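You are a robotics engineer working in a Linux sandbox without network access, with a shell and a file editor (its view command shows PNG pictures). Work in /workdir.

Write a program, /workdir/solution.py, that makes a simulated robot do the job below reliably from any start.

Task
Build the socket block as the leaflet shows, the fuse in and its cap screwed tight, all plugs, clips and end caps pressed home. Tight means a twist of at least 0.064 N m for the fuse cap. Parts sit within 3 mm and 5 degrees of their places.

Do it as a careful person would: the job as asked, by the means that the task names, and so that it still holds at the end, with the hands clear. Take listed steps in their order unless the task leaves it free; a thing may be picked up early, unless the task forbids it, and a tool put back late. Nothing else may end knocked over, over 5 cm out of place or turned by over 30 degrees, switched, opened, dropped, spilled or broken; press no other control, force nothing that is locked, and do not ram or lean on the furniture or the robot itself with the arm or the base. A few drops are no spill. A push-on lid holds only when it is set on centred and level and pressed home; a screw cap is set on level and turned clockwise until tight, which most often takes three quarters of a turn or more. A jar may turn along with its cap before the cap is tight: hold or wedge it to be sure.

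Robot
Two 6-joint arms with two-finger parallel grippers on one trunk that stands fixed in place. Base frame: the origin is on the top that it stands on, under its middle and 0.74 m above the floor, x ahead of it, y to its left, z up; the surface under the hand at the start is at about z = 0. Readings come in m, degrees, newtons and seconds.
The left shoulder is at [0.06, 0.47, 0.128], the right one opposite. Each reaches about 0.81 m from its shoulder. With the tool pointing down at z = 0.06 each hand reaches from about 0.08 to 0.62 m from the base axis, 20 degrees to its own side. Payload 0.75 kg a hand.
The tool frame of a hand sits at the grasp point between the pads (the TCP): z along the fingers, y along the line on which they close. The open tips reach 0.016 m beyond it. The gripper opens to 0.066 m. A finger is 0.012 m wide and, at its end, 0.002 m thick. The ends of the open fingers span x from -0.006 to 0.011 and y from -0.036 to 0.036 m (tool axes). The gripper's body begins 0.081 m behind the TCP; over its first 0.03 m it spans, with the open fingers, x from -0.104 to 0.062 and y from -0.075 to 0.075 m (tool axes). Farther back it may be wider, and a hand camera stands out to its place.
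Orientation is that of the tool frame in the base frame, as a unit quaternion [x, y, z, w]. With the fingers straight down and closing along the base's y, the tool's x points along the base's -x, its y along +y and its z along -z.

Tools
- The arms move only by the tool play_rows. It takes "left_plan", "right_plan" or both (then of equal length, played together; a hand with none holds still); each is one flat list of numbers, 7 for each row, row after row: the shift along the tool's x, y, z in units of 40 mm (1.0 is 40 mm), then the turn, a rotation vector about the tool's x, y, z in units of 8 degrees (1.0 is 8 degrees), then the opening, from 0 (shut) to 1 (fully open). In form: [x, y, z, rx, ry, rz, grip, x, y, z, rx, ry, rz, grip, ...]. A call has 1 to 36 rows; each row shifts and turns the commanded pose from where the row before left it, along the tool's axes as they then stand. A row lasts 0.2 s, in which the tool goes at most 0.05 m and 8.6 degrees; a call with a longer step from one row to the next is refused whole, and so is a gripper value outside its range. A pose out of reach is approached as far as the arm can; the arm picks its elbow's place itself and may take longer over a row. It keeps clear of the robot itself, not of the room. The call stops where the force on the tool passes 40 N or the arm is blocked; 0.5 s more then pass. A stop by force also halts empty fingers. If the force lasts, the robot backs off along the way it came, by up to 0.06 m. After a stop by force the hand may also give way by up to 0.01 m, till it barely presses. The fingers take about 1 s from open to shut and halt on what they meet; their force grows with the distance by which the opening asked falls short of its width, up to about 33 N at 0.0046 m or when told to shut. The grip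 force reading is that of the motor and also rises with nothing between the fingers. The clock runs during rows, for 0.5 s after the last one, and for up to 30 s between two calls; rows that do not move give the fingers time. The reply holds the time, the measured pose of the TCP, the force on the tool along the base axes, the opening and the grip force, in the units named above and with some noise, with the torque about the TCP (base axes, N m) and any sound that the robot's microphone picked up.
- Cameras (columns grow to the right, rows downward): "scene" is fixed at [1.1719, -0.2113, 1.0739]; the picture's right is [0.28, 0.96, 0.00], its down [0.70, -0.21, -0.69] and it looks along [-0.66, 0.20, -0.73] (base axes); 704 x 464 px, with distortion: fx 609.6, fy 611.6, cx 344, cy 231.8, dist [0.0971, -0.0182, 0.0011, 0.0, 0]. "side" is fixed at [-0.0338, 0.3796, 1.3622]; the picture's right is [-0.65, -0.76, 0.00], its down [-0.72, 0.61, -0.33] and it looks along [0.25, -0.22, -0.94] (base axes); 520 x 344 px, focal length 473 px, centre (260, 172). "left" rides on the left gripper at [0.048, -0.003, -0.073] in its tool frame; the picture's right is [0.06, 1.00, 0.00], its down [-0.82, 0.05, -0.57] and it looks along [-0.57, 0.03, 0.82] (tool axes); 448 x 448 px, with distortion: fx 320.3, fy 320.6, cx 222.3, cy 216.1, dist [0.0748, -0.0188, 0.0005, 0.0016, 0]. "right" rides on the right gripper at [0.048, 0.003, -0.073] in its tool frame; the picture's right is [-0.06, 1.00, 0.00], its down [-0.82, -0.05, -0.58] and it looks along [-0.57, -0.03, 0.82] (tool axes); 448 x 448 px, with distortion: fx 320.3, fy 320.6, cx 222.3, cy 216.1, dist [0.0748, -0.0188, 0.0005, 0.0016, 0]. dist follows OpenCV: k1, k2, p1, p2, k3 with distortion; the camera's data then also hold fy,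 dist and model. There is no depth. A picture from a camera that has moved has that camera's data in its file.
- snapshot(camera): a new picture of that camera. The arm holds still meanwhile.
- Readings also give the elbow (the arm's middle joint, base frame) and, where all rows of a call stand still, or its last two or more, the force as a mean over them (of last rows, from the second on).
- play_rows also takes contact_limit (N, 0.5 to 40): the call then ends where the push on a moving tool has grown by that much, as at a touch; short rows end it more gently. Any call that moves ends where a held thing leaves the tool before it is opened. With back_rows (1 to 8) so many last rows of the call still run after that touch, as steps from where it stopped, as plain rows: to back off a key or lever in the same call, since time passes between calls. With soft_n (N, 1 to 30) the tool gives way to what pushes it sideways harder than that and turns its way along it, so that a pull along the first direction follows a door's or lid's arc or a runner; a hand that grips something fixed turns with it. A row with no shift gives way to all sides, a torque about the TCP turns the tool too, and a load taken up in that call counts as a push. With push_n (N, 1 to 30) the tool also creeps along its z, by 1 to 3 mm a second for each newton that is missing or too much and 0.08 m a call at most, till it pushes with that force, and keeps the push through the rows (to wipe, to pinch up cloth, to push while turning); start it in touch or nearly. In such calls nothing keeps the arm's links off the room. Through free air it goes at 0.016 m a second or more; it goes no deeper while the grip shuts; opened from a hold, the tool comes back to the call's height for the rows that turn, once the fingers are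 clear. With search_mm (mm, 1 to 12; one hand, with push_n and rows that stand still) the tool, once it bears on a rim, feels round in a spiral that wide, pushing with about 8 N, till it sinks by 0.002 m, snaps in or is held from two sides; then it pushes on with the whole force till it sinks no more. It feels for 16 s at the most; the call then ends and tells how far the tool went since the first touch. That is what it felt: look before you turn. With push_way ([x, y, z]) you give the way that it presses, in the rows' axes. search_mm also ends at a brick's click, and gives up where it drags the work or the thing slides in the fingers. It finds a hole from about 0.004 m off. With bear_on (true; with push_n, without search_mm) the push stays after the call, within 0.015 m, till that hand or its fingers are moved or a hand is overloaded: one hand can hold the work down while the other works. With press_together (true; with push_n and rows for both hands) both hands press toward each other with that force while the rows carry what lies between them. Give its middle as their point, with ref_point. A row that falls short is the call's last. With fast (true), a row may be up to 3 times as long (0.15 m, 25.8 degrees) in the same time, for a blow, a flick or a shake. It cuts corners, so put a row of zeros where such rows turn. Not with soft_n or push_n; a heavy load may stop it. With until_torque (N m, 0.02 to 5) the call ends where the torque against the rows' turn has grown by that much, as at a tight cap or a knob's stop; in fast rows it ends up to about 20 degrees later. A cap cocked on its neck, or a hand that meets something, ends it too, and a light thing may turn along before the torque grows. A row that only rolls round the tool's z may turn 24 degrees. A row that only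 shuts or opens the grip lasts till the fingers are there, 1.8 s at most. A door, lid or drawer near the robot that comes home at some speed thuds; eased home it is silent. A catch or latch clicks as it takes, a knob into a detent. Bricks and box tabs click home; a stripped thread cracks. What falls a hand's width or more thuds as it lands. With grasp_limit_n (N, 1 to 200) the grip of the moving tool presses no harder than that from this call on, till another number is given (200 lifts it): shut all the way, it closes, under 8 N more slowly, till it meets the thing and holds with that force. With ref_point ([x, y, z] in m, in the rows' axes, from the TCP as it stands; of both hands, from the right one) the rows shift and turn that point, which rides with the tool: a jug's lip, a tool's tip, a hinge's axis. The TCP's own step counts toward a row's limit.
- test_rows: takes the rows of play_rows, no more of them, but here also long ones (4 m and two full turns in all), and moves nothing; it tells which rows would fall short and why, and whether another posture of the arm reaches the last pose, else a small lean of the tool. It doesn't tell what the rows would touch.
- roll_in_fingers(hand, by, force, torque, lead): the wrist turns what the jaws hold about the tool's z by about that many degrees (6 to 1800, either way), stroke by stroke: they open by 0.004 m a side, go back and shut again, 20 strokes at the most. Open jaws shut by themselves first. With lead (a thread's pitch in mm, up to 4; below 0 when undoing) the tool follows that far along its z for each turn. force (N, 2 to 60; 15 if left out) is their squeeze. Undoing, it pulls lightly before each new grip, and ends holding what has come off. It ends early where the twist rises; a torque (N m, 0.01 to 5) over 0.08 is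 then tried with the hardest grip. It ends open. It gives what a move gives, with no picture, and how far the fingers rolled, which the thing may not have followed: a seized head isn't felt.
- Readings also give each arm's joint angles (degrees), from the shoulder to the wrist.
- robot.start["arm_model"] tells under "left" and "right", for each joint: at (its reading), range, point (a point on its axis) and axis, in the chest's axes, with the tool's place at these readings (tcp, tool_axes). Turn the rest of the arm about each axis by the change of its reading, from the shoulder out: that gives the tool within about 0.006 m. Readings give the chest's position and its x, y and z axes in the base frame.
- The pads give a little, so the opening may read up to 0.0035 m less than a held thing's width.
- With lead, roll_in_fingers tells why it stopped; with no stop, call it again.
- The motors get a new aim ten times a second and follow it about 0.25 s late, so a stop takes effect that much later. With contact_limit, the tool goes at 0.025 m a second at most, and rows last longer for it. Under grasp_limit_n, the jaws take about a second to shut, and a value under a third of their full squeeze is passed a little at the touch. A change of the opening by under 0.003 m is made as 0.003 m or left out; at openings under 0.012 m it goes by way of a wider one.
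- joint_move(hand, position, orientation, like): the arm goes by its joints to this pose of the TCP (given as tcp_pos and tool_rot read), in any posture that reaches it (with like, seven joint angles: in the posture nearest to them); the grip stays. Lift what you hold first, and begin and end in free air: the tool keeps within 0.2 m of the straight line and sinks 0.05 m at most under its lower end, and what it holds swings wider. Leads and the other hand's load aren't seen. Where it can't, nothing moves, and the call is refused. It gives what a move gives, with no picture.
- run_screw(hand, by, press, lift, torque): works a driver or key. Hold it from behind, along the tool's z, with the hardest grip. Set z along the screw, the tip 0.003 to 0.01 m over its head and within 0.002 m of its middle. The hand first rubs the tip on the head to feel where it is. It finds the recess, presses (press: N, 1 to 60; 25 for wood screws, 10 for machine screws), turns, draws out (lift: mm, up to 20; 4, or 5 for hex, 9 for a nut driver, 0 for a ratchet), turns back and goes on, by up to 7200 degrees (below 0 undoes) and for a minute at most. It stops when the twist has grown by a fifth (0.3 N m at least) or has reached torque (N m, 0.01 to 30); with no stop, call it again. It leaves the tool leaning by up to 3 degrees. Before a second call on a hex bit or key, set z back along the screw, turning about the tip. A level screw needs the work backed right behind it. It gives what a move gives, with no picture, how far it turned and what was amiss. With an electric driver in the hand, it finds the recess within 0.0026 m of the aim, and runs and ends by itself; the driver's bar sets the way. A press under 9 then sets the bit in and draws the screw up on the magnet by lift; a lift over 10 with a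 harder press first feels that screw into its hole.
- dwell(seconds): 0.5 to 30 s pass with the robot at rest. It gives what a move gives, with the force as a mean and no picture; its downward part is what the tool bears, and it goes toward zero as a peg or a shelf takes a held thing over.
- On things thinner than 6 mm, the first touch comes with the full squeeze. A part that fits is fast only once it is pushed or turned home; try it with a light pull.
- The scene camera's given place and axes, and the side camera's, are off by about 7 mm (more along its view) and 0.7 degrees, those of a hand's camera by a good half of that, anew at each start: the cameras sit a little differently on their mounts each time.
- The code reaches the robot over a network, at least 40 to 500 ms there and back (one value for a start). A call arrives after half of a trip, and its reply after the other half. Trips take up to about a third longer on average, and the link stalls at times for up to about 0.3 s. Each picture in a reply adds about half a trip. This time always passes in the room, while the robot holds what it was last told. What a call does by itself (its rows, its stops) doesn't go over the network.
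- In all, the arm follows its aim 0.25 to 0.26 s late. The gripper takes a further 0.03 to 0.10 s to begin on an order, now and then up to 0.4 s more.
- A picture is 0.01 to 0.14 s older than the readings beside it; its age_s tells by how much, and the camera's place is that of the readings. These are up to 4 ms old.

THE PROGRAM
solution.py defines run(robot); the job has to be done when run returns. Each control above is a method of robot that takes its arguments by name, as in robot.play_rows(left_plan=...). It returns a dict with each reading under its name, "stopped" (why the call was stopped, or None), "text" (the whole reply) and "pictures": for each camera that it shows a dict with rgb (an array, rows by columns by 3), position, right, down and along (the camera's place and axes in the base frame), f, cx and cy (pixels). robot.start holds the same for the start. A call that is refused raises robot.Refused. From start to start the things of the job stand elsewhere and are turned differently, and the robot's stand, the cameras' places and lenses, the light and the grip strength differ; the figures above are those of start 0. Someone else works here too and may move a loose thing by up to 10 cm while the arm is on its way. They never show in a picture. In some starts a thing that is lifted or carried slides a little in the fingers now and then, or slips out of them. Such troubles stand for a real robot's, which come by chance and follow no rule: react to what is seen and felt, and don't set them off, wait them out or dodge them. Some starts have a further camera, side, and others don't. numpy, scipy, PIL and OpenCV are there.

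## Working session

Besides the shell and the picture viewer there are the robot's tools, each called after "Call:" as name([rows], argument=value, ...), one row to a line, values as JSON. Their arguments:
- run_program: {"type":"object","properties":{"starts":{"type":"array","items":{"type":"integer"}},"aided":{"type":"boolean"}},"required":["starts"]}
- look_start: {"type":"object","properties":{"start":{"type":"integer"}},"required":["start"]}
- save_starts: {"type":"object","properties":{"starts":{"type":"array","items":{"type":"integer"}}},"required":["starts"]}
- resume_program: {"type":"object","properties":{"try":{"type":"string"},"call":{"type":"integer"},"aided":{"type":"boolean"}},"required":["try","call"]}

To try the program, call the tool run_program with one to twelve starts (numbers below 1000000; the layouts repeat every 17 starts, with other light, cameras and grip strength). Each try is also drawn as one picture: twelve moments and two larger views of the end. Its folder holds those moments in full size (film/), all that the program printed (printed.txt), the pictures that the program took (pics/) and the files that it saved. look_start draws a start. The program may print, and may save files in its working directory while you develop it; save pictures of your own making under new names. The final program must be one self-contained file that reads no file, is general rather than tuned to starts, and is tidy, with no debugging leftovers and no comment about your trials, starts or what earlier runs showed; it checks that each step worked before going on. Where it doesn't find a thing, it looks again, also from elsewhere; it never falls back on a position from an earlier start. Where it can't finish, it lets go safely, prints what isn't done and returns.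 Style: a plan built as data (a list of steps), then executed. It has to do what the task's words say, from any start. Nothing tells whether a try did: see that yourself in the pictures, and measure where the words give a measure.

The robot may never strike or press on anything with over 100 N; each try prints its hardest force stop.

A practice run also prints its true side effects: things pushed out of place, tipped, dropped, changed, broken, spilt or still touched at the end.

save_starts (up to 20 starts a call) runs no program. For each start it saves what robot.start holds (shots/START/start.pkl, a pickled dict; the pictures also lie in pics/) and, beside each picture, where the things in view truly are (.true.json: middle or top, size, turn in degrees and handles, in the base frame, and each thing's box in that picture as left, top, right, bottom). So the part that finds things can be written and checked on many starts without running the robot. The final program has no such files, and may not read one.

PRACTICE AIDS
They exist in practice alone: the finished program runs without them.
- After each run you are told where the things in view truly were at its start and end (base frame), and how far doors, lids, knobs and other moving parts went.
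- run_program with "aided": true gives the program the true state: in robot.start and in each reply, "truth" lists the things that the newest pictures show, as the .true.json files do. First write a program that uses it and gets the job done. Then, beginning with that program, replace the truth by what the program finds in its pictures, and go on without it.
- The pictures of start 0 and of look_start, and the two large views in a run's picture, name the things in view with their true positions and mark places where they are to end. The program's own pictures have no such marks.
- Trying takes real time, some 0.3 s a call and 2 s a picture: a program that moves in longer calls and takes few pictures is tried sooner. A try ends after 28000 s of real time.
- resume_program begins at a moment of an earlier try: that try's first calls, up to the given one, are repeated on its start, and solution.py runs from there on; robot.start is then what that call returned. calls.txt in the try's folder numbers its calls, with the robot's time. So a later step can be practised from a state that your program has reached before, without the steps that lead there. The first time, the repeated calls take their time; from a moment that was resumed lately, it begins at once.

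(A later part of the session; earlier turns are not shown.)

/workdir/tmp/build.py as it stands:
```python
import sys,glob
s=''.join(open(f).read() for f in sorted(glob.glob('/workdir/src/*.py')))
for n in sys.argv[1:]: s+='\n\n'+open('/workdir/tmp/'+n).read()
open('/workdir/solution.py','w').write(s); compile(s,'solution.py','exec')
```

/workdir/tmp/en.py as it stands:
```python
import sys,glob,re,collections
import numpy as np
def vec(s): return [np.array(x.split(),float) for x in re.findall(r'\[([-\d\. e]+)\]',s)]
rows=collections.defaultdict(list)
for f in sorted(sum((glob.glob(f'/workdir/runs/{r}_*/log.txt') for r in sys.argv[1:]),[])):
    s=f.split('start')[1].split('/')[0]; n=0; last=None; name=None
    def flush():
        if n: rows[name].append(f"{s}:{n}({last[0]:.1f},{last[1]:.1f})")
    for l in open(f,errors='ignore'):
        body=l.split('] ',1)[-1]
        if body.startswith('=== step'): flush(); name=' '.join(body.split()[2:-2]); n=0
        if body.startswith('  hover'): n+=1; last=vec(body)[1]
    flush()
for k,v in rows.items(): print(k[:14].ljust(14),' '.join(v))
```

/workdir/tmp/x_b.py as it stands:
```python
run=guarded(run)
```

```bash
cd /workdir && cat src/f_arm.py src/e_calib.py
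```

```text
# ---------------------------------------------------------------- one arm

OPEN = 66.0


def read_pose(reply, hand):
    return pose(Rotation.from_quat(reply[hand + "_tool_rot"]).as_matrix(), 1000 * np.array(reply[hand + "_tcp_pos"], float))


class Arm:
    """Drives one arm in joint space, against the play that friction gives each joint."""
    PLAY = np.array([0.14, 0.52, 0.44, 0.13, 0.21, 0.19])
    PLAY_PER_LOAD = np.array([0, 0.08, 0, 0, 0, 0])
    SAG_PER_LOAD = np.array([0, -0.19, -0.1, -0.6, -0.5, 0])
    STIFFNESS = np.array([0.75, 4.6, 3.96, 0.175, 0.65, 0.18])
    WAIST = 76.2

    def __init__(self, robot, hand, calibration):
        start = robot.start
        self.robot, self.hand, self.calibration = robot, hand, calibration
        self.index, self.side = HANDS.index(hand), 1 if hand == "left" else -1
        self.chain = Chain(start["arm_model"][hand], pose(np.array(start["chest axes"], float).T,
                                                          1000 * np.array(start["chest position"], float)))
        self.limits = self.chain.limits + (6, -6)
        self.limits[0], self.limits[2, 0], self.limits[4, 0] = (2 - self.WAIST, self.WAIST - 2), 14, 14
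        self.sounds, self.partner = collections.Counter(), None
        self.note(start)
        self.command, self.opening = self.reading, OPEN
        self.centre, self.slack = np.zeros(6), self.PLAY
        view = View(start["pictures"][hand])
        self.given_mount = inv(self.reading) @ view.read
        self.mount = find_mount(view, self.given_mount, self.width).T
        self.held, self.parked = None, False
        self.calls = np.inf

    def take(self, reply):
        """Takes in the reply to a move; returns why the robot stopped, or None."""
        for arm in (self, self.partner):
            arm.hear(reply)
            arm.note(reply)
        stopped = reply["stopped"] or next((key for key in reply if "out of reach" in key), None)
        if stopped:
            log("STOPPED", self.hand, stopped)
            self.lose_aim()
        self.check_hold("left the tool" in str(stopped))
        self.partner.check_hold()
        return stopped

    def hear(self, reply):
        self.sounds.update(re.findall("snap|pop", str(reply.get("heard"))))

    @property
    def snaps(self):
        """How many more parts have been heard to snap in than to pop out."""
        return self.sounds["snap"] - self.sounds["pop"]

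    def note(self, reply):
        self.reply = reply
        self.reading = read_pose(reply, self.hand)
        self.q = self.chain.inverse(self.reading)
        self.width = 1000 * reply[self.hand + "_width"]

    @property
    def base(self):
        return self.calibration.frames(self.calibration.state[self.index])[0]

    @property
    def tool(self):
        return self.place(self.q)

    @property
    def load(self):
        """The pose of the part in the hand."""
        return self.tool @ inv(self.held.grasp)

    def place(self, q):
        return self.calibration.place(self, q)

    def solve(self, T):
        """The joint readings for a true pose of the tool; NaN where the arm cannot take it."""
        q = self.calibration.solve(self, T)
        inside = ((q > self.limits[:, 0]) & (q < self.limits[:, 1])).all(-1) & self.chain.allows(q)
        return np.where(inside[..., None], q, np.nan)

    def offset(self, q, way):
        """How far the joints' aim must lie from q for them to get there going this way."""
        loads = self.chain.loads(q)
        return self.centre + self.SAG_PER_LOAD * loads + way * (self.slack + self.PLAY_PER_LOAD * np.abs(loads))

    def send(self, commands):
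        """Plays commanded poses, one row each; returns why the robot stopped, or None."""
        rows, poses, last = [], [], self.command
        for T in commands:
            step = gap(T, last)
            count = max(1, int(np.ceil(max(norm(step[:3]) / 48, norm(step[3:]) / 8.3))))
            for goal in [moved(last, step * (k + 1) / count) for k in range(count)]:
                local = inv(last) @ goal
                rows.append([*local[:3, 3] / 40, *logv(local) / 8, self.opening / OPEN])
                poses.append(goal)
                last = goal
        for k in range(0, len(rows), 36):
            plan = [float(v) for row in rows[k:k + 36] for v in row]
            reply = self.robot.play_rows(**{self.hand + "_plan": plan})
            self.command, self.calls = poses[k:k + 36][-1], self.calls + 1
            stopped = self.take(reply)
            if stopped:
                return stopped
        return None

    def check_hold(self, gone=False):
        """Raises if a part has left the shut fingers."""
        part = self.held
        if part is not None and self.opening == 0 and (gone or self.width < 0.55 * 2 * part.kind.half.min()):
            part.lose(self.load)
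            self.held = None
            raise Slip(f"the {part.name} slipped out of the {self.hand} hand")

    def lose_aim(self):
        """Notes that the robot may have changed the aims of both arms by itself."""
        for arm in (self, self.partner):
            arm.command, arm.calls, arm.centre = arm.reading, np.inf, np.zeros(6)

    def regain_aim(self):
        """Tells the robot its aim outright, as the errors of relative rows add up over the calls; for free air only."""
        T = self.chain.forward(self.q + self.offset(self.q, 0) - self.centre)[0]
        with contextlib.suppress(self.robot.Refused):
            reply = self.robot.joint_move(hand=self.hand, position=(T[:3, 3] / 1000).tolist(), like=self.reply[self.hand + "_joint angles"],
                                          orientation=Rotation.from_matrix(T[:3, :3]).as_quat().tolist())
            self.command, self.calls, self.centre = T, 0, np.zeros(6)
            self.take(reply)

    def follow(self, path, still=0, force=None, against_play=1):
        """Takes the joints along a path, pressing with a force in newtons if one is given.

        against_play tells which joints are helped over their friction. After a move through free air the
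        joints' offsets are measured anew.
        """
        commands, anchor = [], self.q
        for q in path:
            anchor = np.clip(anchor, q - 0.12, q + 0.12)
            way = against_play * (q - anchor) / 0.12
            aim = q + self.offset(q, way) + (0 if force is None else self.lead(q, force))
            aim[0] = np.clip(aim[0], -self.WAIST, self.WAIST)
            commands.append(self.chain.forward(aim)[0])
        self.parked = False
        stopped = self.send(commands + commands[-1:] * still)
        note(way=way, force=force, goal=path[-1])
        if force is None and not stopped:
            error = np.clip(path[-1] - self.q, -1, 1)
            self.centre = np.clip(0.95 * self.centre + 0.6 * error, -1.3, 1.3)
            self.slack = np.clip(self.slack + 0.06 * way * error, 0.5 * self.PLAY, 2 * self.PLAY)
        return stopped

    def lead(self, q, force):
        """How far the joints' aim must lie ahead of them for the tool to press with this force."""
        local = self.calibration.base[:3, :3].T @ force
        return np.degrees(self.chain.jacobian(q)[:3].T @ local) / 1000 / self.STIFFNESS

    def bear_down(self, path, force):
        """Presses hard; the shoulder, which has the most friction, is led ahead so that it gives way together with the elbow."""
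        return self.follow(np.add(path, (0, 0.45, 0, 0, 0, 0)), 1, force, np.array([1, 0, 0, 1, 1, 1]))

    def grip(self, opening):
        self.opening = float(np.clip(opening, 12.5, OPEN)) if opening else 0.0
        self.send([self.command])

    def spaced(self, stops, pace=40.0, twist=8.0):
        """Joint angles along straight joint moves through the stops, at most pace apart."""
        path = []
        for a, b in zip(stops, stops[1:]):
            T = self.chain.forward(np.linspace(a, b, 7))[0]
            steps = np.array([gap(B, A) for A, B in zip(T, T[1:])])
            count = 6 * max(np.linalg.norm(steps[:, :3], axis=1).max() / pace, np.linalg.norm(steps[:, 3:], axis=1).max() / twist)
            path += list(np.linspace(a, b, int(count) + 2)[1:])

    def line(self, T, pace=10.0):
        """Joint angles along a straight move of the tool, as far as the arm reaches."""
        start = self.tool
        step = gap(T, start)
        if norm(step[3:]) > 30:
            raise Trouble(f"the {self.hand} hand is not turned as it should be")
        count = int(max(norm(step[:3]) / pace, norm(step[3:]) / 5)) + 1
        path = self.calibration.solve(self, np.array([moved(start, step * (k + 1) / count) for k in range(count)]))
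        path = path[np.cumsum(~(path[:, 2] > 8)) == 0]
        return path if len(path) else np.array([self.q])

    def settle(self, T, tolerance=0.6, tries=5, slack=(1, 1, 1)):
        """Brings the tool onto T by small corrections, unless something holds it back; slack widens the tolerance by axis."""
        before, last, centre = np.inf, None, self.centre
        for k in range(tries):
            error = gap(T, self.tool)
            if max(norm(error[:3] / slack), 0.5 * norm(error[3:])) < tolerance * (1 + 0.15 * k):
                break
            if k > 1 and norm(error[:3]) > max(2.5, 0.8 * before) and error[:3] @ last[:3] > 0.8 * before ** 2:
                log("  BLOCKED", self.hand, error, self.reply[self.hand + "_ft_force"])
                self.centre = centre
                self.relax()
                return False
            before, last = norm(error[:3]), error
            if self.follow(self.line(T, 40)):
                return False
        return True

    def ease(self, T, tolerance):
        """Takes the tool straight to T where it may meet something; returns whether the way was free."""
        return not self.follow(self.line(T, 8)) and self.settle(T, tolerance, 3)

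    def relax(self):
        self.follow([self.q], force=np.zeros(3))

    def links(self, q):
        """Blocks round the upper arm and the forearm."""
        points = apply(self.base, self.chain.forward(q)[1])
        return [Solid(corners((-45, -45, -40), (45, 45, norm(b - a) + 30))).at(pose(axes(b - a, np.cross(EZ, b - a)), a))
                for a, b in (points[[1, 2]], points[[2, 4]])]

    def solids(self):
        """The gripper and the links as obstacles."""
        T = self.tool
        return [solid.at(T) for solid in make_gripper(round(self.width))] + self.links(self.q)

    def snap(self):
        """A picture from the hand camera, with the fingers masked, and the joint readings that go with it."""
        reply = self.robot.snapshot(camera=self.hand)
        self.hear(reply)
        self.partner.hear(reply)
        view = View(reply["pictures"][self.hand])
        view.blockers = [] if self.partner.parked else [(Hand(self.partner.width), self.partner.tool)]
        view.arm, view.q, view.opening = self, self.chain.inverse(view.read @ inv(self.given_mount)), self.width
        view.mask_fingers(self.mount, self.width)
        self.q = view.q
        return view


# ---------------------------------------------------------------- calibration

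class Trouble(Exception):
    """A step did not go as planned."""


class Slip(Trouble):
    """A part has left the fingers."""


class Calibration:
    """A Kalman filter for the gap between what the arms read and where the cameras see them.

    Each arm has joint offsets, the give of its joints under load, a step of its tool and a step of its base.
    """
    SIGMAS = np.array([2.5] * 6 + [0, 0.1, 0.1, 0.3, 0.3, 0] + [1, 1, 1, 0.4, 0.4, 0.4] + [1.5, 1.5, 1.5, 0.3, 0.3, 0.3])
    NOISE = spread(0.25, 0.25, 0.25, 0.07, 0.07, 0.07)

    def __init__(self, base):
        self.base = base
        self.state = np.zeros((2, len(self.SIGMAS)))
        self.forget()

    def forget(self):
        """Keeps the estimate as a first guess, but no longer trusts it."""
        self.cov = np.diag(np.tile(self.SIGMAS, 2) ** 2)
        self.loosen(12, 1.0, 1.0)

    def loosen(self, slide, twist, height=0.0):
        """Allows for a move of the board."""
        n = len(self.SIGMAS)
        common = np.zeros((2 * n, 6))
        common[n - 6:n] = common[-6:] = np.eye(6)
        self.cov += common @ spread(slide, slide, height, 0, 0, twist) @ common.T

    def frames(self, x):
        return pose(rotv(x[21:]), x[18:21]) @ self.base, pose(rotv(x[15:18]), x[12:15])

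    def place(self, arm, q, x=None):
        """Where the tool truly is at these joint readings."""
        x = self.state[arm.index] if x is None else x
        base, tool = self.frames(x)
        return base @ arm.chain.forward(q + x[:6] + x[6:12] * arm.chain.loads(q))[0] @ tool

    def solve(self, arm, T):
        """The joint readings at which the tool truly is at T."""
        x = self.state[arm.index]
        base, tool = self.frames(x)
        q = arm.chain.inverse(inv(base) @ T @ inv(tool)) - x[:6]
        return q - x[6:12] * arm.chain.loads(q - x[6:12] * arm.chain.loads(q))

    def camera(self, arm, q):
        """The camera's expected pose as a node, and how that changes with the state."""
        x = self.state[arm.index]
        T = self.place(arm, q) @ arm.mount
        H = np.zeros((6,) + self.state.shape)
        for k, step in enumerate(0.01 * np.eye(len(x))):
            H[:, arm.index, k] = 100 * gap(self.place(arm, q, x + step) @ arm.mount, T)
        H = H.reshape(6, -1)
        return Node(T, H @ self.cov @ H.T + self.NOISE), H

    def learn(self, node, H):
        """Takes in a camera's node after it was fitted to its picture."""
        gain = self.cov @ H.T @ node.info
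        self.state += (gain @ gap(node.T, node.prior)).reshape(self.state.shape)
        self.cov -= gain @ (inv(node.info) - node.cov) @ gain.T


def finger_edges(side):
    edges = Shape(1.0)
    outline = [(13.6, 14 * side, -12), (8, 2 * side, 16)], [(8, 0, 16), (-1.9, 0, 16)], [(-1.9, 0, 16), (-20.3, 5.05 * side, -35)]
    for a, b in outline:
        edges.edge(a, b, EX - EZ)
    return edges.done()


def find_mount(view, given, width):
    """The hand camera's true place on its gripper, from the outline of the open fingers."""
    fingers = [(finger_edges(side), Node(shift(0, side * width / 2))) for side in (-1, 1)]
    cov = spread(4, 3, 5, 0.25, 0.25, 0.25)
    dark = copy.copy(view)
    lit = np.repeat(view.image.max(2)[:, :, None] > 82, 3, 2)
    dark.image = cv2.GaussianBlur(200 * lit.astype(np.float32), (0, 0), 1.0)
    tries = [Node(shift(*offset) @ given, cov, given) for offset in itertools.product((-4, 0, 4), repeat=3)]
    for node in tries:
        fit([(dark, node, *finger) for finger in fingers], (20, 14, 10, 7, 4))
    node = Node(max(tries, key=lambda n: n.support).T, cov, given)
    fit([(view, node, *finger) for finger in fingers], (4, 3, 2, 2))
    return node


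def find_base(view):
    """The base frame's pose in the board's frame, from the scene camera's picture."""
    guesses, maps = [], edge_maps(view, 16)
    for x, y, yaw in itertools.product(range(250, 400, 45), range(-120, 200, 40), (-6, -3, 0, 3, 6)):
        camera = inv(shift(x, y) @ turn(EZ, yaw)) @ view.read
        traces = [Trace(view, camera, shape, np.eye(4)) for shape in (BOARD, RAIL)]
        for merit, offset in best_shifts(maps, traces, 16):
            view.pose = camera
            middle = view.project(np.zeros((1, 3)))[0]
            guesses.append((merit, shift(*-view.at_height(middle + offset, 0)[0]) @ camera))
    tries = []
    for _, camera in sorted(guesses, key=lambda g: -g[0])[:8]:
        cov = carried(spread(20, 20, 1, 0.1, 0.1, 3), np.zeros(3), camera[:3, 3]) + spread(8, 8, 8, 0.7, 0.7, 0.7)
        tries.append(Node(camera, cov))
        fit([(view, tries[-1], shape, Node(np.eye(4))) for shape in (BOARD, RAIL)], (8, 6, 4, 3, 2))
    view.pose = max(tries, key=lambda n: n.support).T
    board = view.read @ inv(view.pose)
    x, y, _ = board[:3, 3]
    return inv(shift(x, y) @ turn(EZ, heading(board[:3, 0])))
```

```bash
cd /workdir && export OMP_NUM_THREADS=1 && rm -rf old/src10 && cp -r src old/src10 && python3 tmp/build.py dev.py x_b.py && python3 -c "import ast;ast.parse(open('solution.py').read());print('ok')"
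```

```text
ok
```

Call:
run_program(starts=[61,62,63,64,65,66,67,68])

```text
start 61: the program ran to its end; ended at 2672 s after 1403 calls; force stops 0; side effects: none; picture: runs/032_start61/film.png
truly, at the start (base frame, m): switch module middle [0.45, -0.018, 0.033], turned 139.0 degrees; white outlet module middle [0.395, 0.466, 0.028], turned 45.0 degrees; grey outlet module middle [0.488, -0.095, 0.03], turned 172.0 degrees; red outlet module middle [0.47, 0.075, 0.03], turned -90.0 degrees; charger module middle [0.464, -0.225, 0.03], turned 157.0 degrees; data module middle [0.47, 0.155, 0.03], turned -90.0 degrees; fuse middle [0.375, -0.34, 0.028], turned -90.0 degrees; end cap middle [0.26, 0.3, 0.033], turned -90.0 degrees; end cap middle [0.352, 0.258, 0.019], turned 72.0 degrees; fuse cap middle [0.446, -0.295, 0.02], turned 92.0 degrees; cord clip middle [0.174, -0.285, 0.009], turned -113.0 degrees; cord clip middle [0.321, -0.374, 0.019], turned -75.0 degrees; outlet tester middle [0.173, 0.308, 0.016], turned 93.0 degrees; plug timer middle [0.434, 0.28, 0.03], turned 75.0 degrees; phone charger middle [0.325, 0.484, 0.015], turned -75.0 degrees; memory stick middle [0.24, -0.265, 0.042], turned 0.0 degrees
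truly, at the end (base frame, m): switch module middle [0.316, 0.161, 0.041], turned -91.0 degrees; white outlet module middle [0.315, 0.111, 0.038], turned -91.0 degrees; grey outlet module middle [0.315, 0.061, 0.038], turned -91.0 degrees; red outlet module middle [0.315, 0.011, 0.038], turned -91.0 degrees; charger module middle [0.314, -0.041, 0.038], turned -90.0 degrees; data module middle [0.314, -0.092, 0.038], turned -90.0 degrees; end cap middle [0.316, 0.195, 0.031], turned -91.0 degrees; end cap middle [0.314, -0.126, 0.031], turned 90.0 degrees; fuse cap middle [0.316, 0.151, 0.068], turned 45.0 degrees; cord clip middle [0.361, -0.041, 0.025], turned -90.0 degrees; cord clip middle [0.362, 0.109, 0.025], turned 89.0 degrees; outlet tester middle [0.315, 0.112, 0.07], turned -1.0 degrees; plug timer middle [0.315, 0.061, 0.067], turned -1.0 degrees; phone charger middle [0.315, 0.011, 0.067], turned -1.0 degrees; memory stick middle [0.314, -0.029, 0.074], turned 0.0 degrees; card reader middle [0.314, -0.053, 0.071], turned 0.0 degrees
The socket block is built.

start 62: the program ran to its end; ended at 2647 s after 1386 calls; force stops 0; side effects: none; picture: runs/032_start62/film.png
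truly, at the start (base frame, m): switch module middle [0.396, -0.2, 0.033], turned -1.0 degrees; white outlet module middle [0.469, 0.256, 0.03], turned 90.0 degrees; grey outlet module middle [0.443, -0.083, 0.03], turned -40.0 degrees; red outlet module middle [0.419, 0.065, 0.03], turned -90.0 degrees; charger module middle [0.493, -0.17, 0.03], turned -93.0 degrees; data module middle [0.47, 0.155, 0.03], turned -90.0 degrees; fuse middle [0.375, -0.34, 0.028], turned -90.0 degrees; end cap middle [0.248, 0.343, 0.019], turned 94.0 degrees; end cap middle [0.355, 0.3, 0.033], turned -90.0 degrees; fuse cap middle [0.492, -0.237, 0.02], turned -80.0 degrees; cord clip middle [0.242, -0.397, 0.009], turned 164.0 degrees; cord clip middle [0.333, -0.378, 0.019], turned -121.0 degrees; outlet tester middle [0.178, 0.36, 0.016], turned 10.0 degrees; plug timer middle [0.393, 0.426, 0.031], turned -168.0 degrees; phone charger middle [0.468, 0.406, 0.025], turned -169.0 degrees; memory stick middle [0.24, -0.265, 0.042], turned 0.0 degrees
truly, at the end (base frame, m): switch module middle [0.314, 0.163, 0.041], turned -90.0 degrees; white outlet module middle [0.313, 0.113, 0.038], turned -90.0 degrees; grey outlet module middle [0.313, 0.063, 0.038], turned -90.0 degrees; red outlet module middle [0.313, 0.013, 0.038], turned -90.0 degrees; charger module middle [0.313, -0.04, 0.038], turned -90.0 degrees; data module middle [0.313, -0.09, 0.038], turned -90.0 degrees; fuse middle [0.313, 0.153, 0.058], turned -34.0 degrees; end cap middle [0.313, -0.124, 0.031], turned -90.0 degrees; end cap middle [0.314, 0.197, 0.031], turned -90.0 degrees; fuse cap middle [0.314, 0.153, 0.068], turned 79.0 degrees; cord clip middle [0.36, -0.039, 0.025], turned -90.0 degrees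; cord clip middle [0.361, 0.111, 0.025], turned 90.0 degrees; outlet tester middle [0.313, 0.113, 0.069], turned 0.0 degrees; plug timer middle [0.313, 0.063, 0.067], turned 0.0 degrees; phone charger middle [0.313, 0.013, 0.067], turned 0.0 degrees; memory stick middle [0.313, -0.028, 0.074], turned 180.0 degrees
The socket block is built.

start 63: the program ran to its end; ended at 2879 s after 1541 calls; force stops 0; side effects: none; picture: runs/032_start63/film.png
truly, at the start (base frame, m): switch module middle [0.491, 0.004, 0.033], turned 96.0 degrees; white outlet module middle [0.411, 0.33, 0.03], turned -118.0 degrees; grey outlet module middle [0.422, -0.07, 0.03], turned 164.0 degrees; red outlet module middle [0.47, 0.075, 0.03], turned -90.0 degrees; charger module middle [0.41, -0.206, 0.03], turned -50.0 degrees; data module middle [0.428, 0.202, 0.03], turned 173.0 degrees; fuse middle [0.375, -0.34, 0.028], turned -90.0 degrees; end cap middle [0.284, 0.332, 0.022], turned 75.0 degrees; end cap middle [0.524, 0.29, 0.019], turned 2.0 degrees; fuse cap middle [0.551, -0.275, 0.01], turned -99.0 degrees; cord clip middle [0.23, -0.394, 0.012], turned -90.0 degrees; cord clip middle [0.404, -0.312, 0.019], turned 129.0 degrees; outlet tester middle [0.188, 0.373, 0.019], turned -86.0 degrees; plug timer middle [0.343, 0.447, 0.03], turned 157.0 degrees; phone charger middle [0.417, 0.488, 0.017], turned 11.0 degrees; memory stick middle [0.24, -0.265, 0.042], turned 0.0 degrees
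truly, at the end (base frame, m): switch module middle [0.313, 0.162, 0.041], turned -90.0 degrees; white outlet module middle [0.313, 0.112, 0.038], turned -90.0 degrees; grey outlet module middle [0.313, 0.062, 0.038], turned -90.0 degrees; red outlet module middle [0.313, 0.013, 0.038], turned -90.0 degrees; charger module middle [0.313, -0.04, 0.038], turned -90.0 degrees; data module middle [0.313, -0.09, 0.038], turned -90.0 degrees; end cap middle [0.314, 0.196, 0.031], turned 90.0 degrees; end cap middle [0.314, -0.124, 0.031], turned 90.0 degrees; fuse cap middle [0.313, 0.152, 0.068], turned 45.0 degrees; cord clip middle [0.361, 0.111, 0.025], turned 90.0 degrees; cord clip middle [0.361, -0.039, 0.025], turned -90.0 degrees; outlet tester middle [0.313, 0.113, 0.069], turned 0.0 degrees; plug timer middle [0.313, 0.063, 0.067], turned 0.0 degrees; phone charger middle [0.313, 0.013, 0.067], turned 0.0 degrees; memory stick middle [0.313, -0.028, 0.074], turned 179.0 degrees; card reader middle [0.313, -0.052, 0.071], turned 0.0 degrees
The socket block is built.

start 64: the program ran to its end; ended at 2750 s after 1572 calls; force stops 0; side effects: none; picture: runs/032_start64/film.png
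truly, at the start (base frame, m): switch module middle [0.45, 0.049, 0.033], turned 20.0 degrees; white outlet module middle [0.496, 0.31, 0.03], turned -85.0 degrees; grey outlet module middle [0.497, -0.031, 0.03], turned 13.0 degrees; red outlet module middle [0.47, 0.125, 0.03], turned -90.0 degrees; charger module middle [0.429, -0.119, 0.03], turned 22.0 degrees; data module middle [0.47, 0.205, 0.03], turned -90.0 degrees; fuse middle [0.375, -0.29, 0.028], turned -90.0 degrees; end cap middle [0.218, 0.342, 0.021], turned -180.0 degrees; end cap middle [0.386, 0.303, 0.019], turned -105.0 degrees; fuse cap middle [0.474, -0.207, 0.02], turned 66.0 degrees; cord clip middle [0.278, -0.349, 0.009], turned -86.0 degrees; cord clip middle [0.346, -0.274, 0.019], turned 56.0 degrees; outlet tester middle [0.214, 0.408, 0.026], turned -10.0 degrees; plug timer middle [0.376, 0.392, 0.032], turned 7.0 degrees; phone charger middle [0.505, 0.393, 0.025], turned -166.0 degrees; memory stick middle [0.24, -0.215, 0.042], turned 0.0 degrees
truly, at the end (base frame, m): switch module middle [0.315, 0.209, 0.041], turned -90.0 degrees; white outlet module middle [0.314, 0.159, 0.038], turned -90.0 degrees; grey outlet module middle [0.314, 0.109, 0.038], turned -90.0 degrees; red outlet module middle [0.314, 0.06, 0.038], turned -90.0 degrees; charger module middle [0.314, 0.01, 0.038], turned -90.0 degrees; data module middle [0.314, -0.041, 0.038], turned -90.0 degrees; fuse middle [0.315, 0.199, 0.058], turned -32.0 degrees; end cap middle [0.314, -0.075, 0.031], turned -90.0 degrees; end cap middle [0.315, 0.246, 0.031], turned 90.0 degrees; fuse cap middle [0.315, 0.199, 0.068], turned 37.0 degrees; cord clip middle [0.362, 0.16, 0.025], turned 90.0 degrees; cord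 clip middle [0.361, 0.01, 0.025], turned -90.0 degrees; outlet tester middle [0.314, 0.159, 0.07], turned 0.0 degrees; plug timer middle [0.314, 0.109, 0.067], turned 0.0 degrees; phone charger middle [0.314, 0.06, 0.067], turned 0.0 degrees; memory stick middle [0.314, 0.021, 0.074], turned 180.0 degrees
The socket block is built.

start 65: the program ran to its end; ended at 3052 s after 1536 calls; force stops 0; side effects: none; picture: runs/032_start65/film.png
truly, at the start (base frame, m): switch module middle [0.47, -0.005, 0.033], turned -90.0 degrees; white outlet module middle [0.494, 0.32, 0.03], turned -15.0 degrees; grey outlet module middle [0.45, -0.078, 0.03], turned -143.0 degrees; red outlet module middle [0.47, 0.075, 0.03], turned -90.0 degrees; charger module middle [0.47, -0.165, 0.03], turned -90.0 degrees; data module middle [0.47, 0.155, 0.03], turned -90.0 degrees; fuse middle [0.375, -0.34, 0.028], turned -90.0 degrees; end cap middle [0.225, 0.347, 0.019], turned -161.0 degrees; end cap middle [0.458, 0.233, 0.019], turned -136.0 degrees; fuse cap middle [0.501, -0.273, 0.02], turned -167.0 degrees; cord clip middle [0.19, -0.25, 0.009], turned -8.0 degrees; cord clip middle [0.339, -0.298, 0.019], turned -88.0 degrees; outlet tester middle [0.142, 0.304, 0.016], turned 145.0 degrees; plug timer middle [0.424, 0.334, 0.03], turned -147.0 degrees; phone charger middle [0.321, 0.478, 0.018], turned 10.0 degrees; memory stick middle [0.24, -0.265, 0.042], turned 0.0 degrees
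truly, at the end (base frame, m): switch module middle [0.314, 0.162, 0.041], turned -90.0 degrees; white outlet module middle [0.313, 0.112, 0.038], turned -90.0 degrees; grey outlet module middle [0.313, 0.062, 0.038], turned -90.0 degrees; red outlet module middle [0.314, 0.012, 0.038], turned -90.0 degrees; charger module middle [0.314, -0.04, 0.038], turned -90.0 degrees; data module middle [0.313, -0.091, 0.038], turned -90.0 degrees; end cap middle [0.314, -0.125, 0.031], turned 90.0 degrees; end cap middle [0.314, 0.196, 0.031], turned 90.0 degrees; fuse cap middle [0.314, 0.152, 0.068], turned 38.0 degrees; cord clip middle [0.361, -0.039, 0.025], turned -90.0 degrees; cord clip middle [0.361, 0.111, 0.025], turned 90.0 degrees; outlet tester middle [0.313, 0.112, 0.069], turned 0.0 degrees; plug timer middle [0.313, 0.062, 0.067], turned 0.0 degrees; phone charger middle [0.314, 0.012, 0.068], turned 0.0 degrees; memory stick middle [0.313, -0.028, 0.074], turned 0.0 degrees; card reader middle [0.314, -0.052, 0.071], turned 0.0 degrees
The socket block is built.

start 66: the program ran to its end; ended at 2647 s after 1473 calls; force stops 0; side effects: none; picture: runs/032_start66/film.png
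truly, at the start (base frame, m): switch module middle [0.47, -0.005, 0.033], turned -90.0 degrees; white outlet module middle [0.462, 0.266, 0.03], turned 111.0 degrees; grey outlet module middle [0.393, -0.181, 0.03], turned -174.0 degrees; red outlet module middle [0.47, 0.075, 0.03], turned -90.0 degrees; charger module middle [0.454, -0.099, 0.03], turned 66.0 degrees; data module middle [0.465, 0.17, 0.03], turned 129.0 degrees; fuse middle [0.375, -0.34, 0.028], turned -90.0 degrees; end cap middle [0.214, 0.323, 0.019], turned -144.0 degrees; end cap middle [0.333, 0.247, 0.019], turned 68.0 degrees; fuse cap middle [0.508, -0.258, 0.02], turned 114.0 degrees; cord clip middle [0.272, -0.365, 0.019], turned 177.0 degrees; cord clip middle [0.435, -0.33, 0.019], turned -87.0 degrees; outlet tester middle [0.255, 0.39, 0.044], turned 0.0 degrees; plug timer middle [0.478, 0.421, 0.03], turned 114.0 degrees; phone charger middle [0.347, 0.347, 0.025], turned 102.0 degrees; memory stick middle [0.24, -0.265, 0.042], turned 0.0 degrees
truly, at the end (base frame, m): switch module middle [0.314, 0.162, 0.041], turned -90.0 degrees; white outlet module middle [0.314, 0.113, 0.038], turned -90.0 degrees; grey outlet module middle [0.314, 0.063, 0.038], turned -90.0 degrees; red outlet module middle [0.314, 0.013, 0.038], turned -90.0 degrees; charger module middle [0.314, -0.04, 0.038], turned -91.0 degrees; data module middle [0.313, -0.09, 0.038], turned -90.0 degrees; end cap middle [0.314, -0.124, 0.031], turned -90.0 degrees; end cap middle [0.314, 0.196, 0.031], turned 90.0 degrees; fuse cap middle [0.314, 0.152, 0.068], turned -6.0 degrees; cord clip middle [0.361, -0.039, 0.025], turned 90.0 degrees; cord clip middle [0.361, 0.111, 0.025], turned 90.0 degrees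; outlet tester middle [0.314, 0.113, 0.069], turned 0.0 degrees; plug timer middle [0.314, 0.063, 0.067], turned 0.0 degrees; phone charger middle [0.314, 0.013, 0.068], turned 0.0 degrees; memory stick middle [0.314, -0.028, 0.074], turned -1.0 degrees; card reader middle [0.313, -0.052, 0.071], turned -1.0 degrees
The socket block is built.

start 67: the program ran to its end; ended at 2489 s after 1371 calls; force stops 0; side effects: none; picture: runs/032_start67/film.png
truly, at the start (base frame, m): switch module middle [0.47, -0.005, 0.033], turned -90.0 degrees; white outlet module middle [0.43, 0.474, 0.026], turned 157.0 degrees; grey outlet module middle [0.47, -0.085, 0.03], turned -90.0 degrees; red outlet module middle [0.499, 0.187, 0.03], turned 4.0 degrees; charger module middle [0.472, -0.207, 0.03], turned -70.0 degrees; data module middle [0.421, 0.155, 0.03], turned 24.0 degrees; fuse middle [0.375, -0.34, 0.028], turned -90.0 degrees; end cap middle [0.165, 0.303, 0.009], turned 16.0 degrees; end cap middle [0.532, 0.303, 0.017], turned 0.0 degrees; fuse cap middle [0.555, -0.261, 0.011], turned 92.0 degrees; cord clip middle [0.171, -0.267, 0.009], turned 117.0 degrees; cord clip middle [0.317, -0.368, 0.019], turned -13.0 degrees; outlet tester middle [0.252, 0.346, 0.026], turned -91.0 degrees; plug timer middle [0.383, 0.393, 0.042], turned 91.0 degrees; phone charger middle [0.428, 0.326, 0.025], turned -55.0 degrees; memory stick middle [0.24, -0.265, 0.042], turned 0.0 degrees
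truly, at the end (base frame, m): switch module middle [0.316, 0.162, 0.041], turned -91.0 degrees; white outlet module middle [0.315, 0.113, 0.038], turned -91.0 degrees; grey outlet module middle [0.315, 0.063, 0.038], turned -91.0 degrees; red outlet module middle [0.315, 0.013, 0.038], turned -91.0 degrees; charger module middle [0.314, -0.038, 0.038], turned -90.0 degrees; data module middle [0.314, -0.089, 0.038], turned -90.0 degrees; fuse middle [0.316, 0.153, 0.058], turned -31.0 degrees; end cap middle [0.314, -0.124, 0.031], turned -90.0 degrees; end cap middle [0.316, 0.197, 0.031], turned -91.0 degrees; fuse cap middle [0.315, 0.152, 0.068], turned -135.0 degrees; cord clip middle [0.362, 0.111, 0.025], turned 89.0 degrees; cord clip middle [0.361, -0.039, 0.025], turned 89.0 degrees; outlet tester middle [0.315, 0.113, 0.069], turned -1.0 degrees; plug timer middle [0.315, 0.063, 0.067], turned -1.0 degrees; phone charger middle [0.315, 0.013, 0.067], turned -1.0 degrees; memory stick middle [0.314, -0.027, 0.074], turned 180.0 degrees
The socket block is built.

start 68: the program ran to its end; ended at 2472 s after 1387 calls; force stops 0; side effects: none; picture: runs/032_start68/film.png
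truly, at the start (base frame, m): switch module middle [0.494, -0.008, 0.033], turned 65.0 degrees; white outlet module middle [0.466, 0.309, 0.03], turned -180.0 degrees; grey outlet module middle [0.428, -0.096, 0.03], turned 93.0 degrees; red outlet module middle [0.47, 0.075, 0.03], turned -90.0 degrees; charger module middle [0.463, -0.199, 0.03], turned -109.0 degrees; data module middle [0.47, 0.155, 0.03], turned -90.0 degrees; fuse middle [0.375, -0.34, 0.028], turned -90.0 degrees; end cap middle [0.142, 0.332, 0.009], turned 130.0 degrees; end cap middle [0.411, 0.308, 0.019], turned 10.0 degrees; fuse cap middle [0.518, -0.344, 0.02], turned 7.0 degrees; cord clip middle [0.181, -0.336, 0.009], turned 78.0 degrees; cord clip middle [0.371, -0.309, 0.019], turned 72.0 degrees; outlet tester middle [0.297, 0.376, 0.037], turned 179.0 degrees; plug timer middle [0.488, 0.391, 0.03], turned 14.0 degrees; phone charger middle [0.402, 0.43, 0.025], turned -86.0 degrees; memory stick middle [0.24, -0.265, 0.042], turned 0.0 degrees
truly, at the end (base frame, m): switch module middle [0.315, 0.161, 0.041], turned -90.0 degrees; white outlet module middle [0.314, 0.111, 0.038], turned -90.0 degrees; grey outlet module middle [0.314, 0.062, 0.038], turned -90.0 degrees; red outlet module middle [0.314, 0.011, 0.038], turned -90.0 degrees; charger module middle [0.314, -0.041, 0.038], turned -90.0 degrees; data module middle [0.314, -0.091, 0.038], turned -90.0 degrees; end cap middle [0.314, -0.125, 0.031], turned -90.0 degrees; end cap middle [0.315, 0.195, 0.031], turned 90.0 degrees; fuse cap middle [0.315, 0.151, 0.068], turned -8.0 degrees; cord clip middle [0.361, 0.11, 0.025], turned 90.0 degrees; cord clip middle [0.361, -0.04, 0.025], turned 90.0 degrees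; outlet tester middle [0.314, 0.112, 0.069], turned 0.0 degrees; plug timer middle [0.314, 0.062, 0.067], turned 0.0 degrees; phone charger middle [0.314, 0.011, 0.068], turned 0.0 degrees; memory stick middle [0.314, -0.029, 0.074], turned 0.0 degrees; card reader middle [0.314, -0.053, 0.071], turned -180.0 degrees
The socket block is built.
```

```bash
cd /workdir; grep -a "TROUBLE\|FAILED\|STOPPED\|BLOCKED\|ADRIFT\|MEND\|end;\|pressed again\|tamp\|wide look" runs/032_*/log.txt | sed 's/runs.032_start//; s/.log.txt//; s/  */ /g' | cut -c1-130; grep -a "saved s18" runs/032_*/log.txt; python3 tmp/en.py 032
```

```text
61:[1403] end; robot time 2672.0 cpu 154
62:[1025] BLOCKED left [-0.58 1.05 -2.84 0.45 0.2 0.09] [2.9, -7.6, 16.1]
62:[1386] end; robot time 2647.0 cpu 156
63:[79] TROUBLE Trouble('the end cap is no longer where it was') 
63:[1541] end; robot time 2878.6 cpu 162
64:[140] BLOCKED left [ 0.84 0.39 3.46 0.01 -0.03 0.25] [0.2, 0.6, -0.7]
64:[142] TROUBLE Trouble('the left hand did not get the switch module') 
64:[170] BLOCKED left [-0.63 1.59 -2.25 0.22 0.27 -0.01] [5.1, -14.6, -1.3]
64:[1572] end; robot time 2749.9 cpu 166
65:[717] TROUBLE Trouble('the fuse finds no way into its place') 
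65:[1536] end; robot time 3051.4 cpu 160
66:[82] TROUBLE Trouble('the end cap is no longer where it was') 
66:[1056] BLOCKED left [ 0.16 -1.67 1.96 -0.24 -0.11 -0.24] [0.1, 3.5, -5.2]
66:[1143] BLOCKED left [-0.13 0.49 -2.55 -0.09 0.27 -0.13] [-3.9, -2.8, 27.8]
66:[1171] STOPPED right stopped in row 6 (right hand): the held thing left the tool; the commanded pose is now the measured one
66:[1171] TROUBLE Slip('the phone charger slipped out of the right hand') 
66:[1181] wide look phone charger True
66:[1473] end; robot time 2647.2 cpu 157
67:[1371] end; robot time 2489.3 cpu 152
68:[573] TROUBLE Trouble('the right arm does not reach') 
68:[1387] end; robot time 2472.4 cpu 148
runs/032_start61/log.txt:[1402] saved s18 {'snap': 12, 'pop': 1}
runs/032_start62/log.txt:[1385] saved s18 {'snap': 13, 'pop': 2}
runs/032_start63/log.txt:[1540] saved s18 {'snap': 12, 'pop': 1}
runs/032_start64/log.txt:[1571] saved s18 {'snap': 12, 'pop': 1}
runs/032_start65/log.txt:[1535] saved s18 {'snap': 12, 'pop': 1}
runs/032_start66/log.txt:[1472] saved s18 {'snap': 13, 'pop': 2}
runs/032_start67/log.txt:[1370] saved s18 {'snap': 12, 'pop': 1}
runs/032_start68/log.txt:[1386] saved s18 {'snap': 11}
0 end cap      61:1(0.5,-0.1) 62:1(-0.2,-0.5) 63:1(0.2,-0.4) 64:1(0.2,-0.1) 65:1(-0.1,0.3) 66:1(-0.4,0.3) 67:2(-0.6,0.5) 68:1(0.2,0.1)
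7 end cap      61:3(0.2,0.1) 62:1(-0.2,0.1) 63:1(-0.1,-0.2) 64:1(-0.2,-0.5) 65:1(0.5,0.1) 66:1(0.2,-0.0) 67:1(0.3,-0.0) 68:1(0.3,-0.8)
8 fuse         61:1(0.3,-0.2) 62:1(-0.3,-0.5) 63:7(0.8,0.4) 64:2(0.6,0.8) 65:11(0.2,-0.3) 66:2(-0.3,0.8) 67:1(0.1,0.1) 68:1(-0.1,-0.3)
10 clip        61:1(-0.3,0.1) 62:1(0.2,0.3) 63:1(0.1,-0.0) 64:1(0.0,0.0) 65:1(0.1,-0.1) 66:1(0.4,0.1) 67:1(0.2,0.4) 68:1(-0.4,0.0)
11 clip        61:1(-0.1,-0.1) 62:1(-0.1,-0.1) 63:1(-0.3,-0.1) 64:1(-0.1,0.2) 65:1(-0.3,-0.1) 66:1(-0.0,0.5) 67:1(0.0,-0.3) 68:1(-0.0,-0.5)
12 outlet test 61:1(-0.2,0.1) 62:1(0.2,-0.1) 63:1(0.3,-0.1) 64:1(-0.2,-0.6) 65:1(-0.1,0.1) 66:1(0.2,0.3) 67:1(0.2,-0.5) 68:1(-0.4,-0.1)
13 plug timer  61:1(-0.0,0.3) 62:1(0.4,-0.0) 63:1(-0.5,-0.1) 64:1(-0.0,-0.0) 65:1(-0.4,0.4) 66:1(0.5,0.1) 67:1(0.2,0.2) 68:1(0.1,-0.3)
14 phone charg 61:1(-0.0,-0.2) 62:1(-0.2,0.4) 63:1(-0.0,0.4) 64:1(-0.1,-0.0) 65:1(0.3,0.1) 66:1(0.1,-0.2) 67:2(-0.2,0.2) 68:1(0.1,-0.3)
15 purple stic 61:1(-0.0,-0.5) 62:1(0.1,0.3) 63:1(0.4,0.4) 64:1(-0.0,0.2) 65:1(0.5,-0.0) 66:1(-0.1,-0.2) 67:1(-0.1,0.2) 68:1(-0.0,-0.0)
16 pink stick  61:1(0.0,0.3) 62:1(0.1,-0.2) 63:1(0.2,-0.1) 64:1(0.1,0.4) 65:1(0.0,-0.4) 66:1(0.3,-0.2) 67:1(0.1,-0.1) 68:1(0.4,0.4)
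17 teal stick  61:1(0.2,0.1) 62:1(-0.1,-0.3) 63:1(-0.1,0.1) 64:1(0.4,0.4) 65:1(0.0,0.2) 66:3(0.1,0.1) 67:1(-0.4,-0.3) 68:1(0.2,0.2)
18 white stick 61:1(0.3,-0.1) 62:1(-0.1,0.0) 63:1(-0.1,0.1) 64:1(0.4,0.3) 65:1(-0.2,-0.1) 66:1(0.5,0.8) 67:1(0.2,0.5) 68:1(-0.0,-0.1)
```

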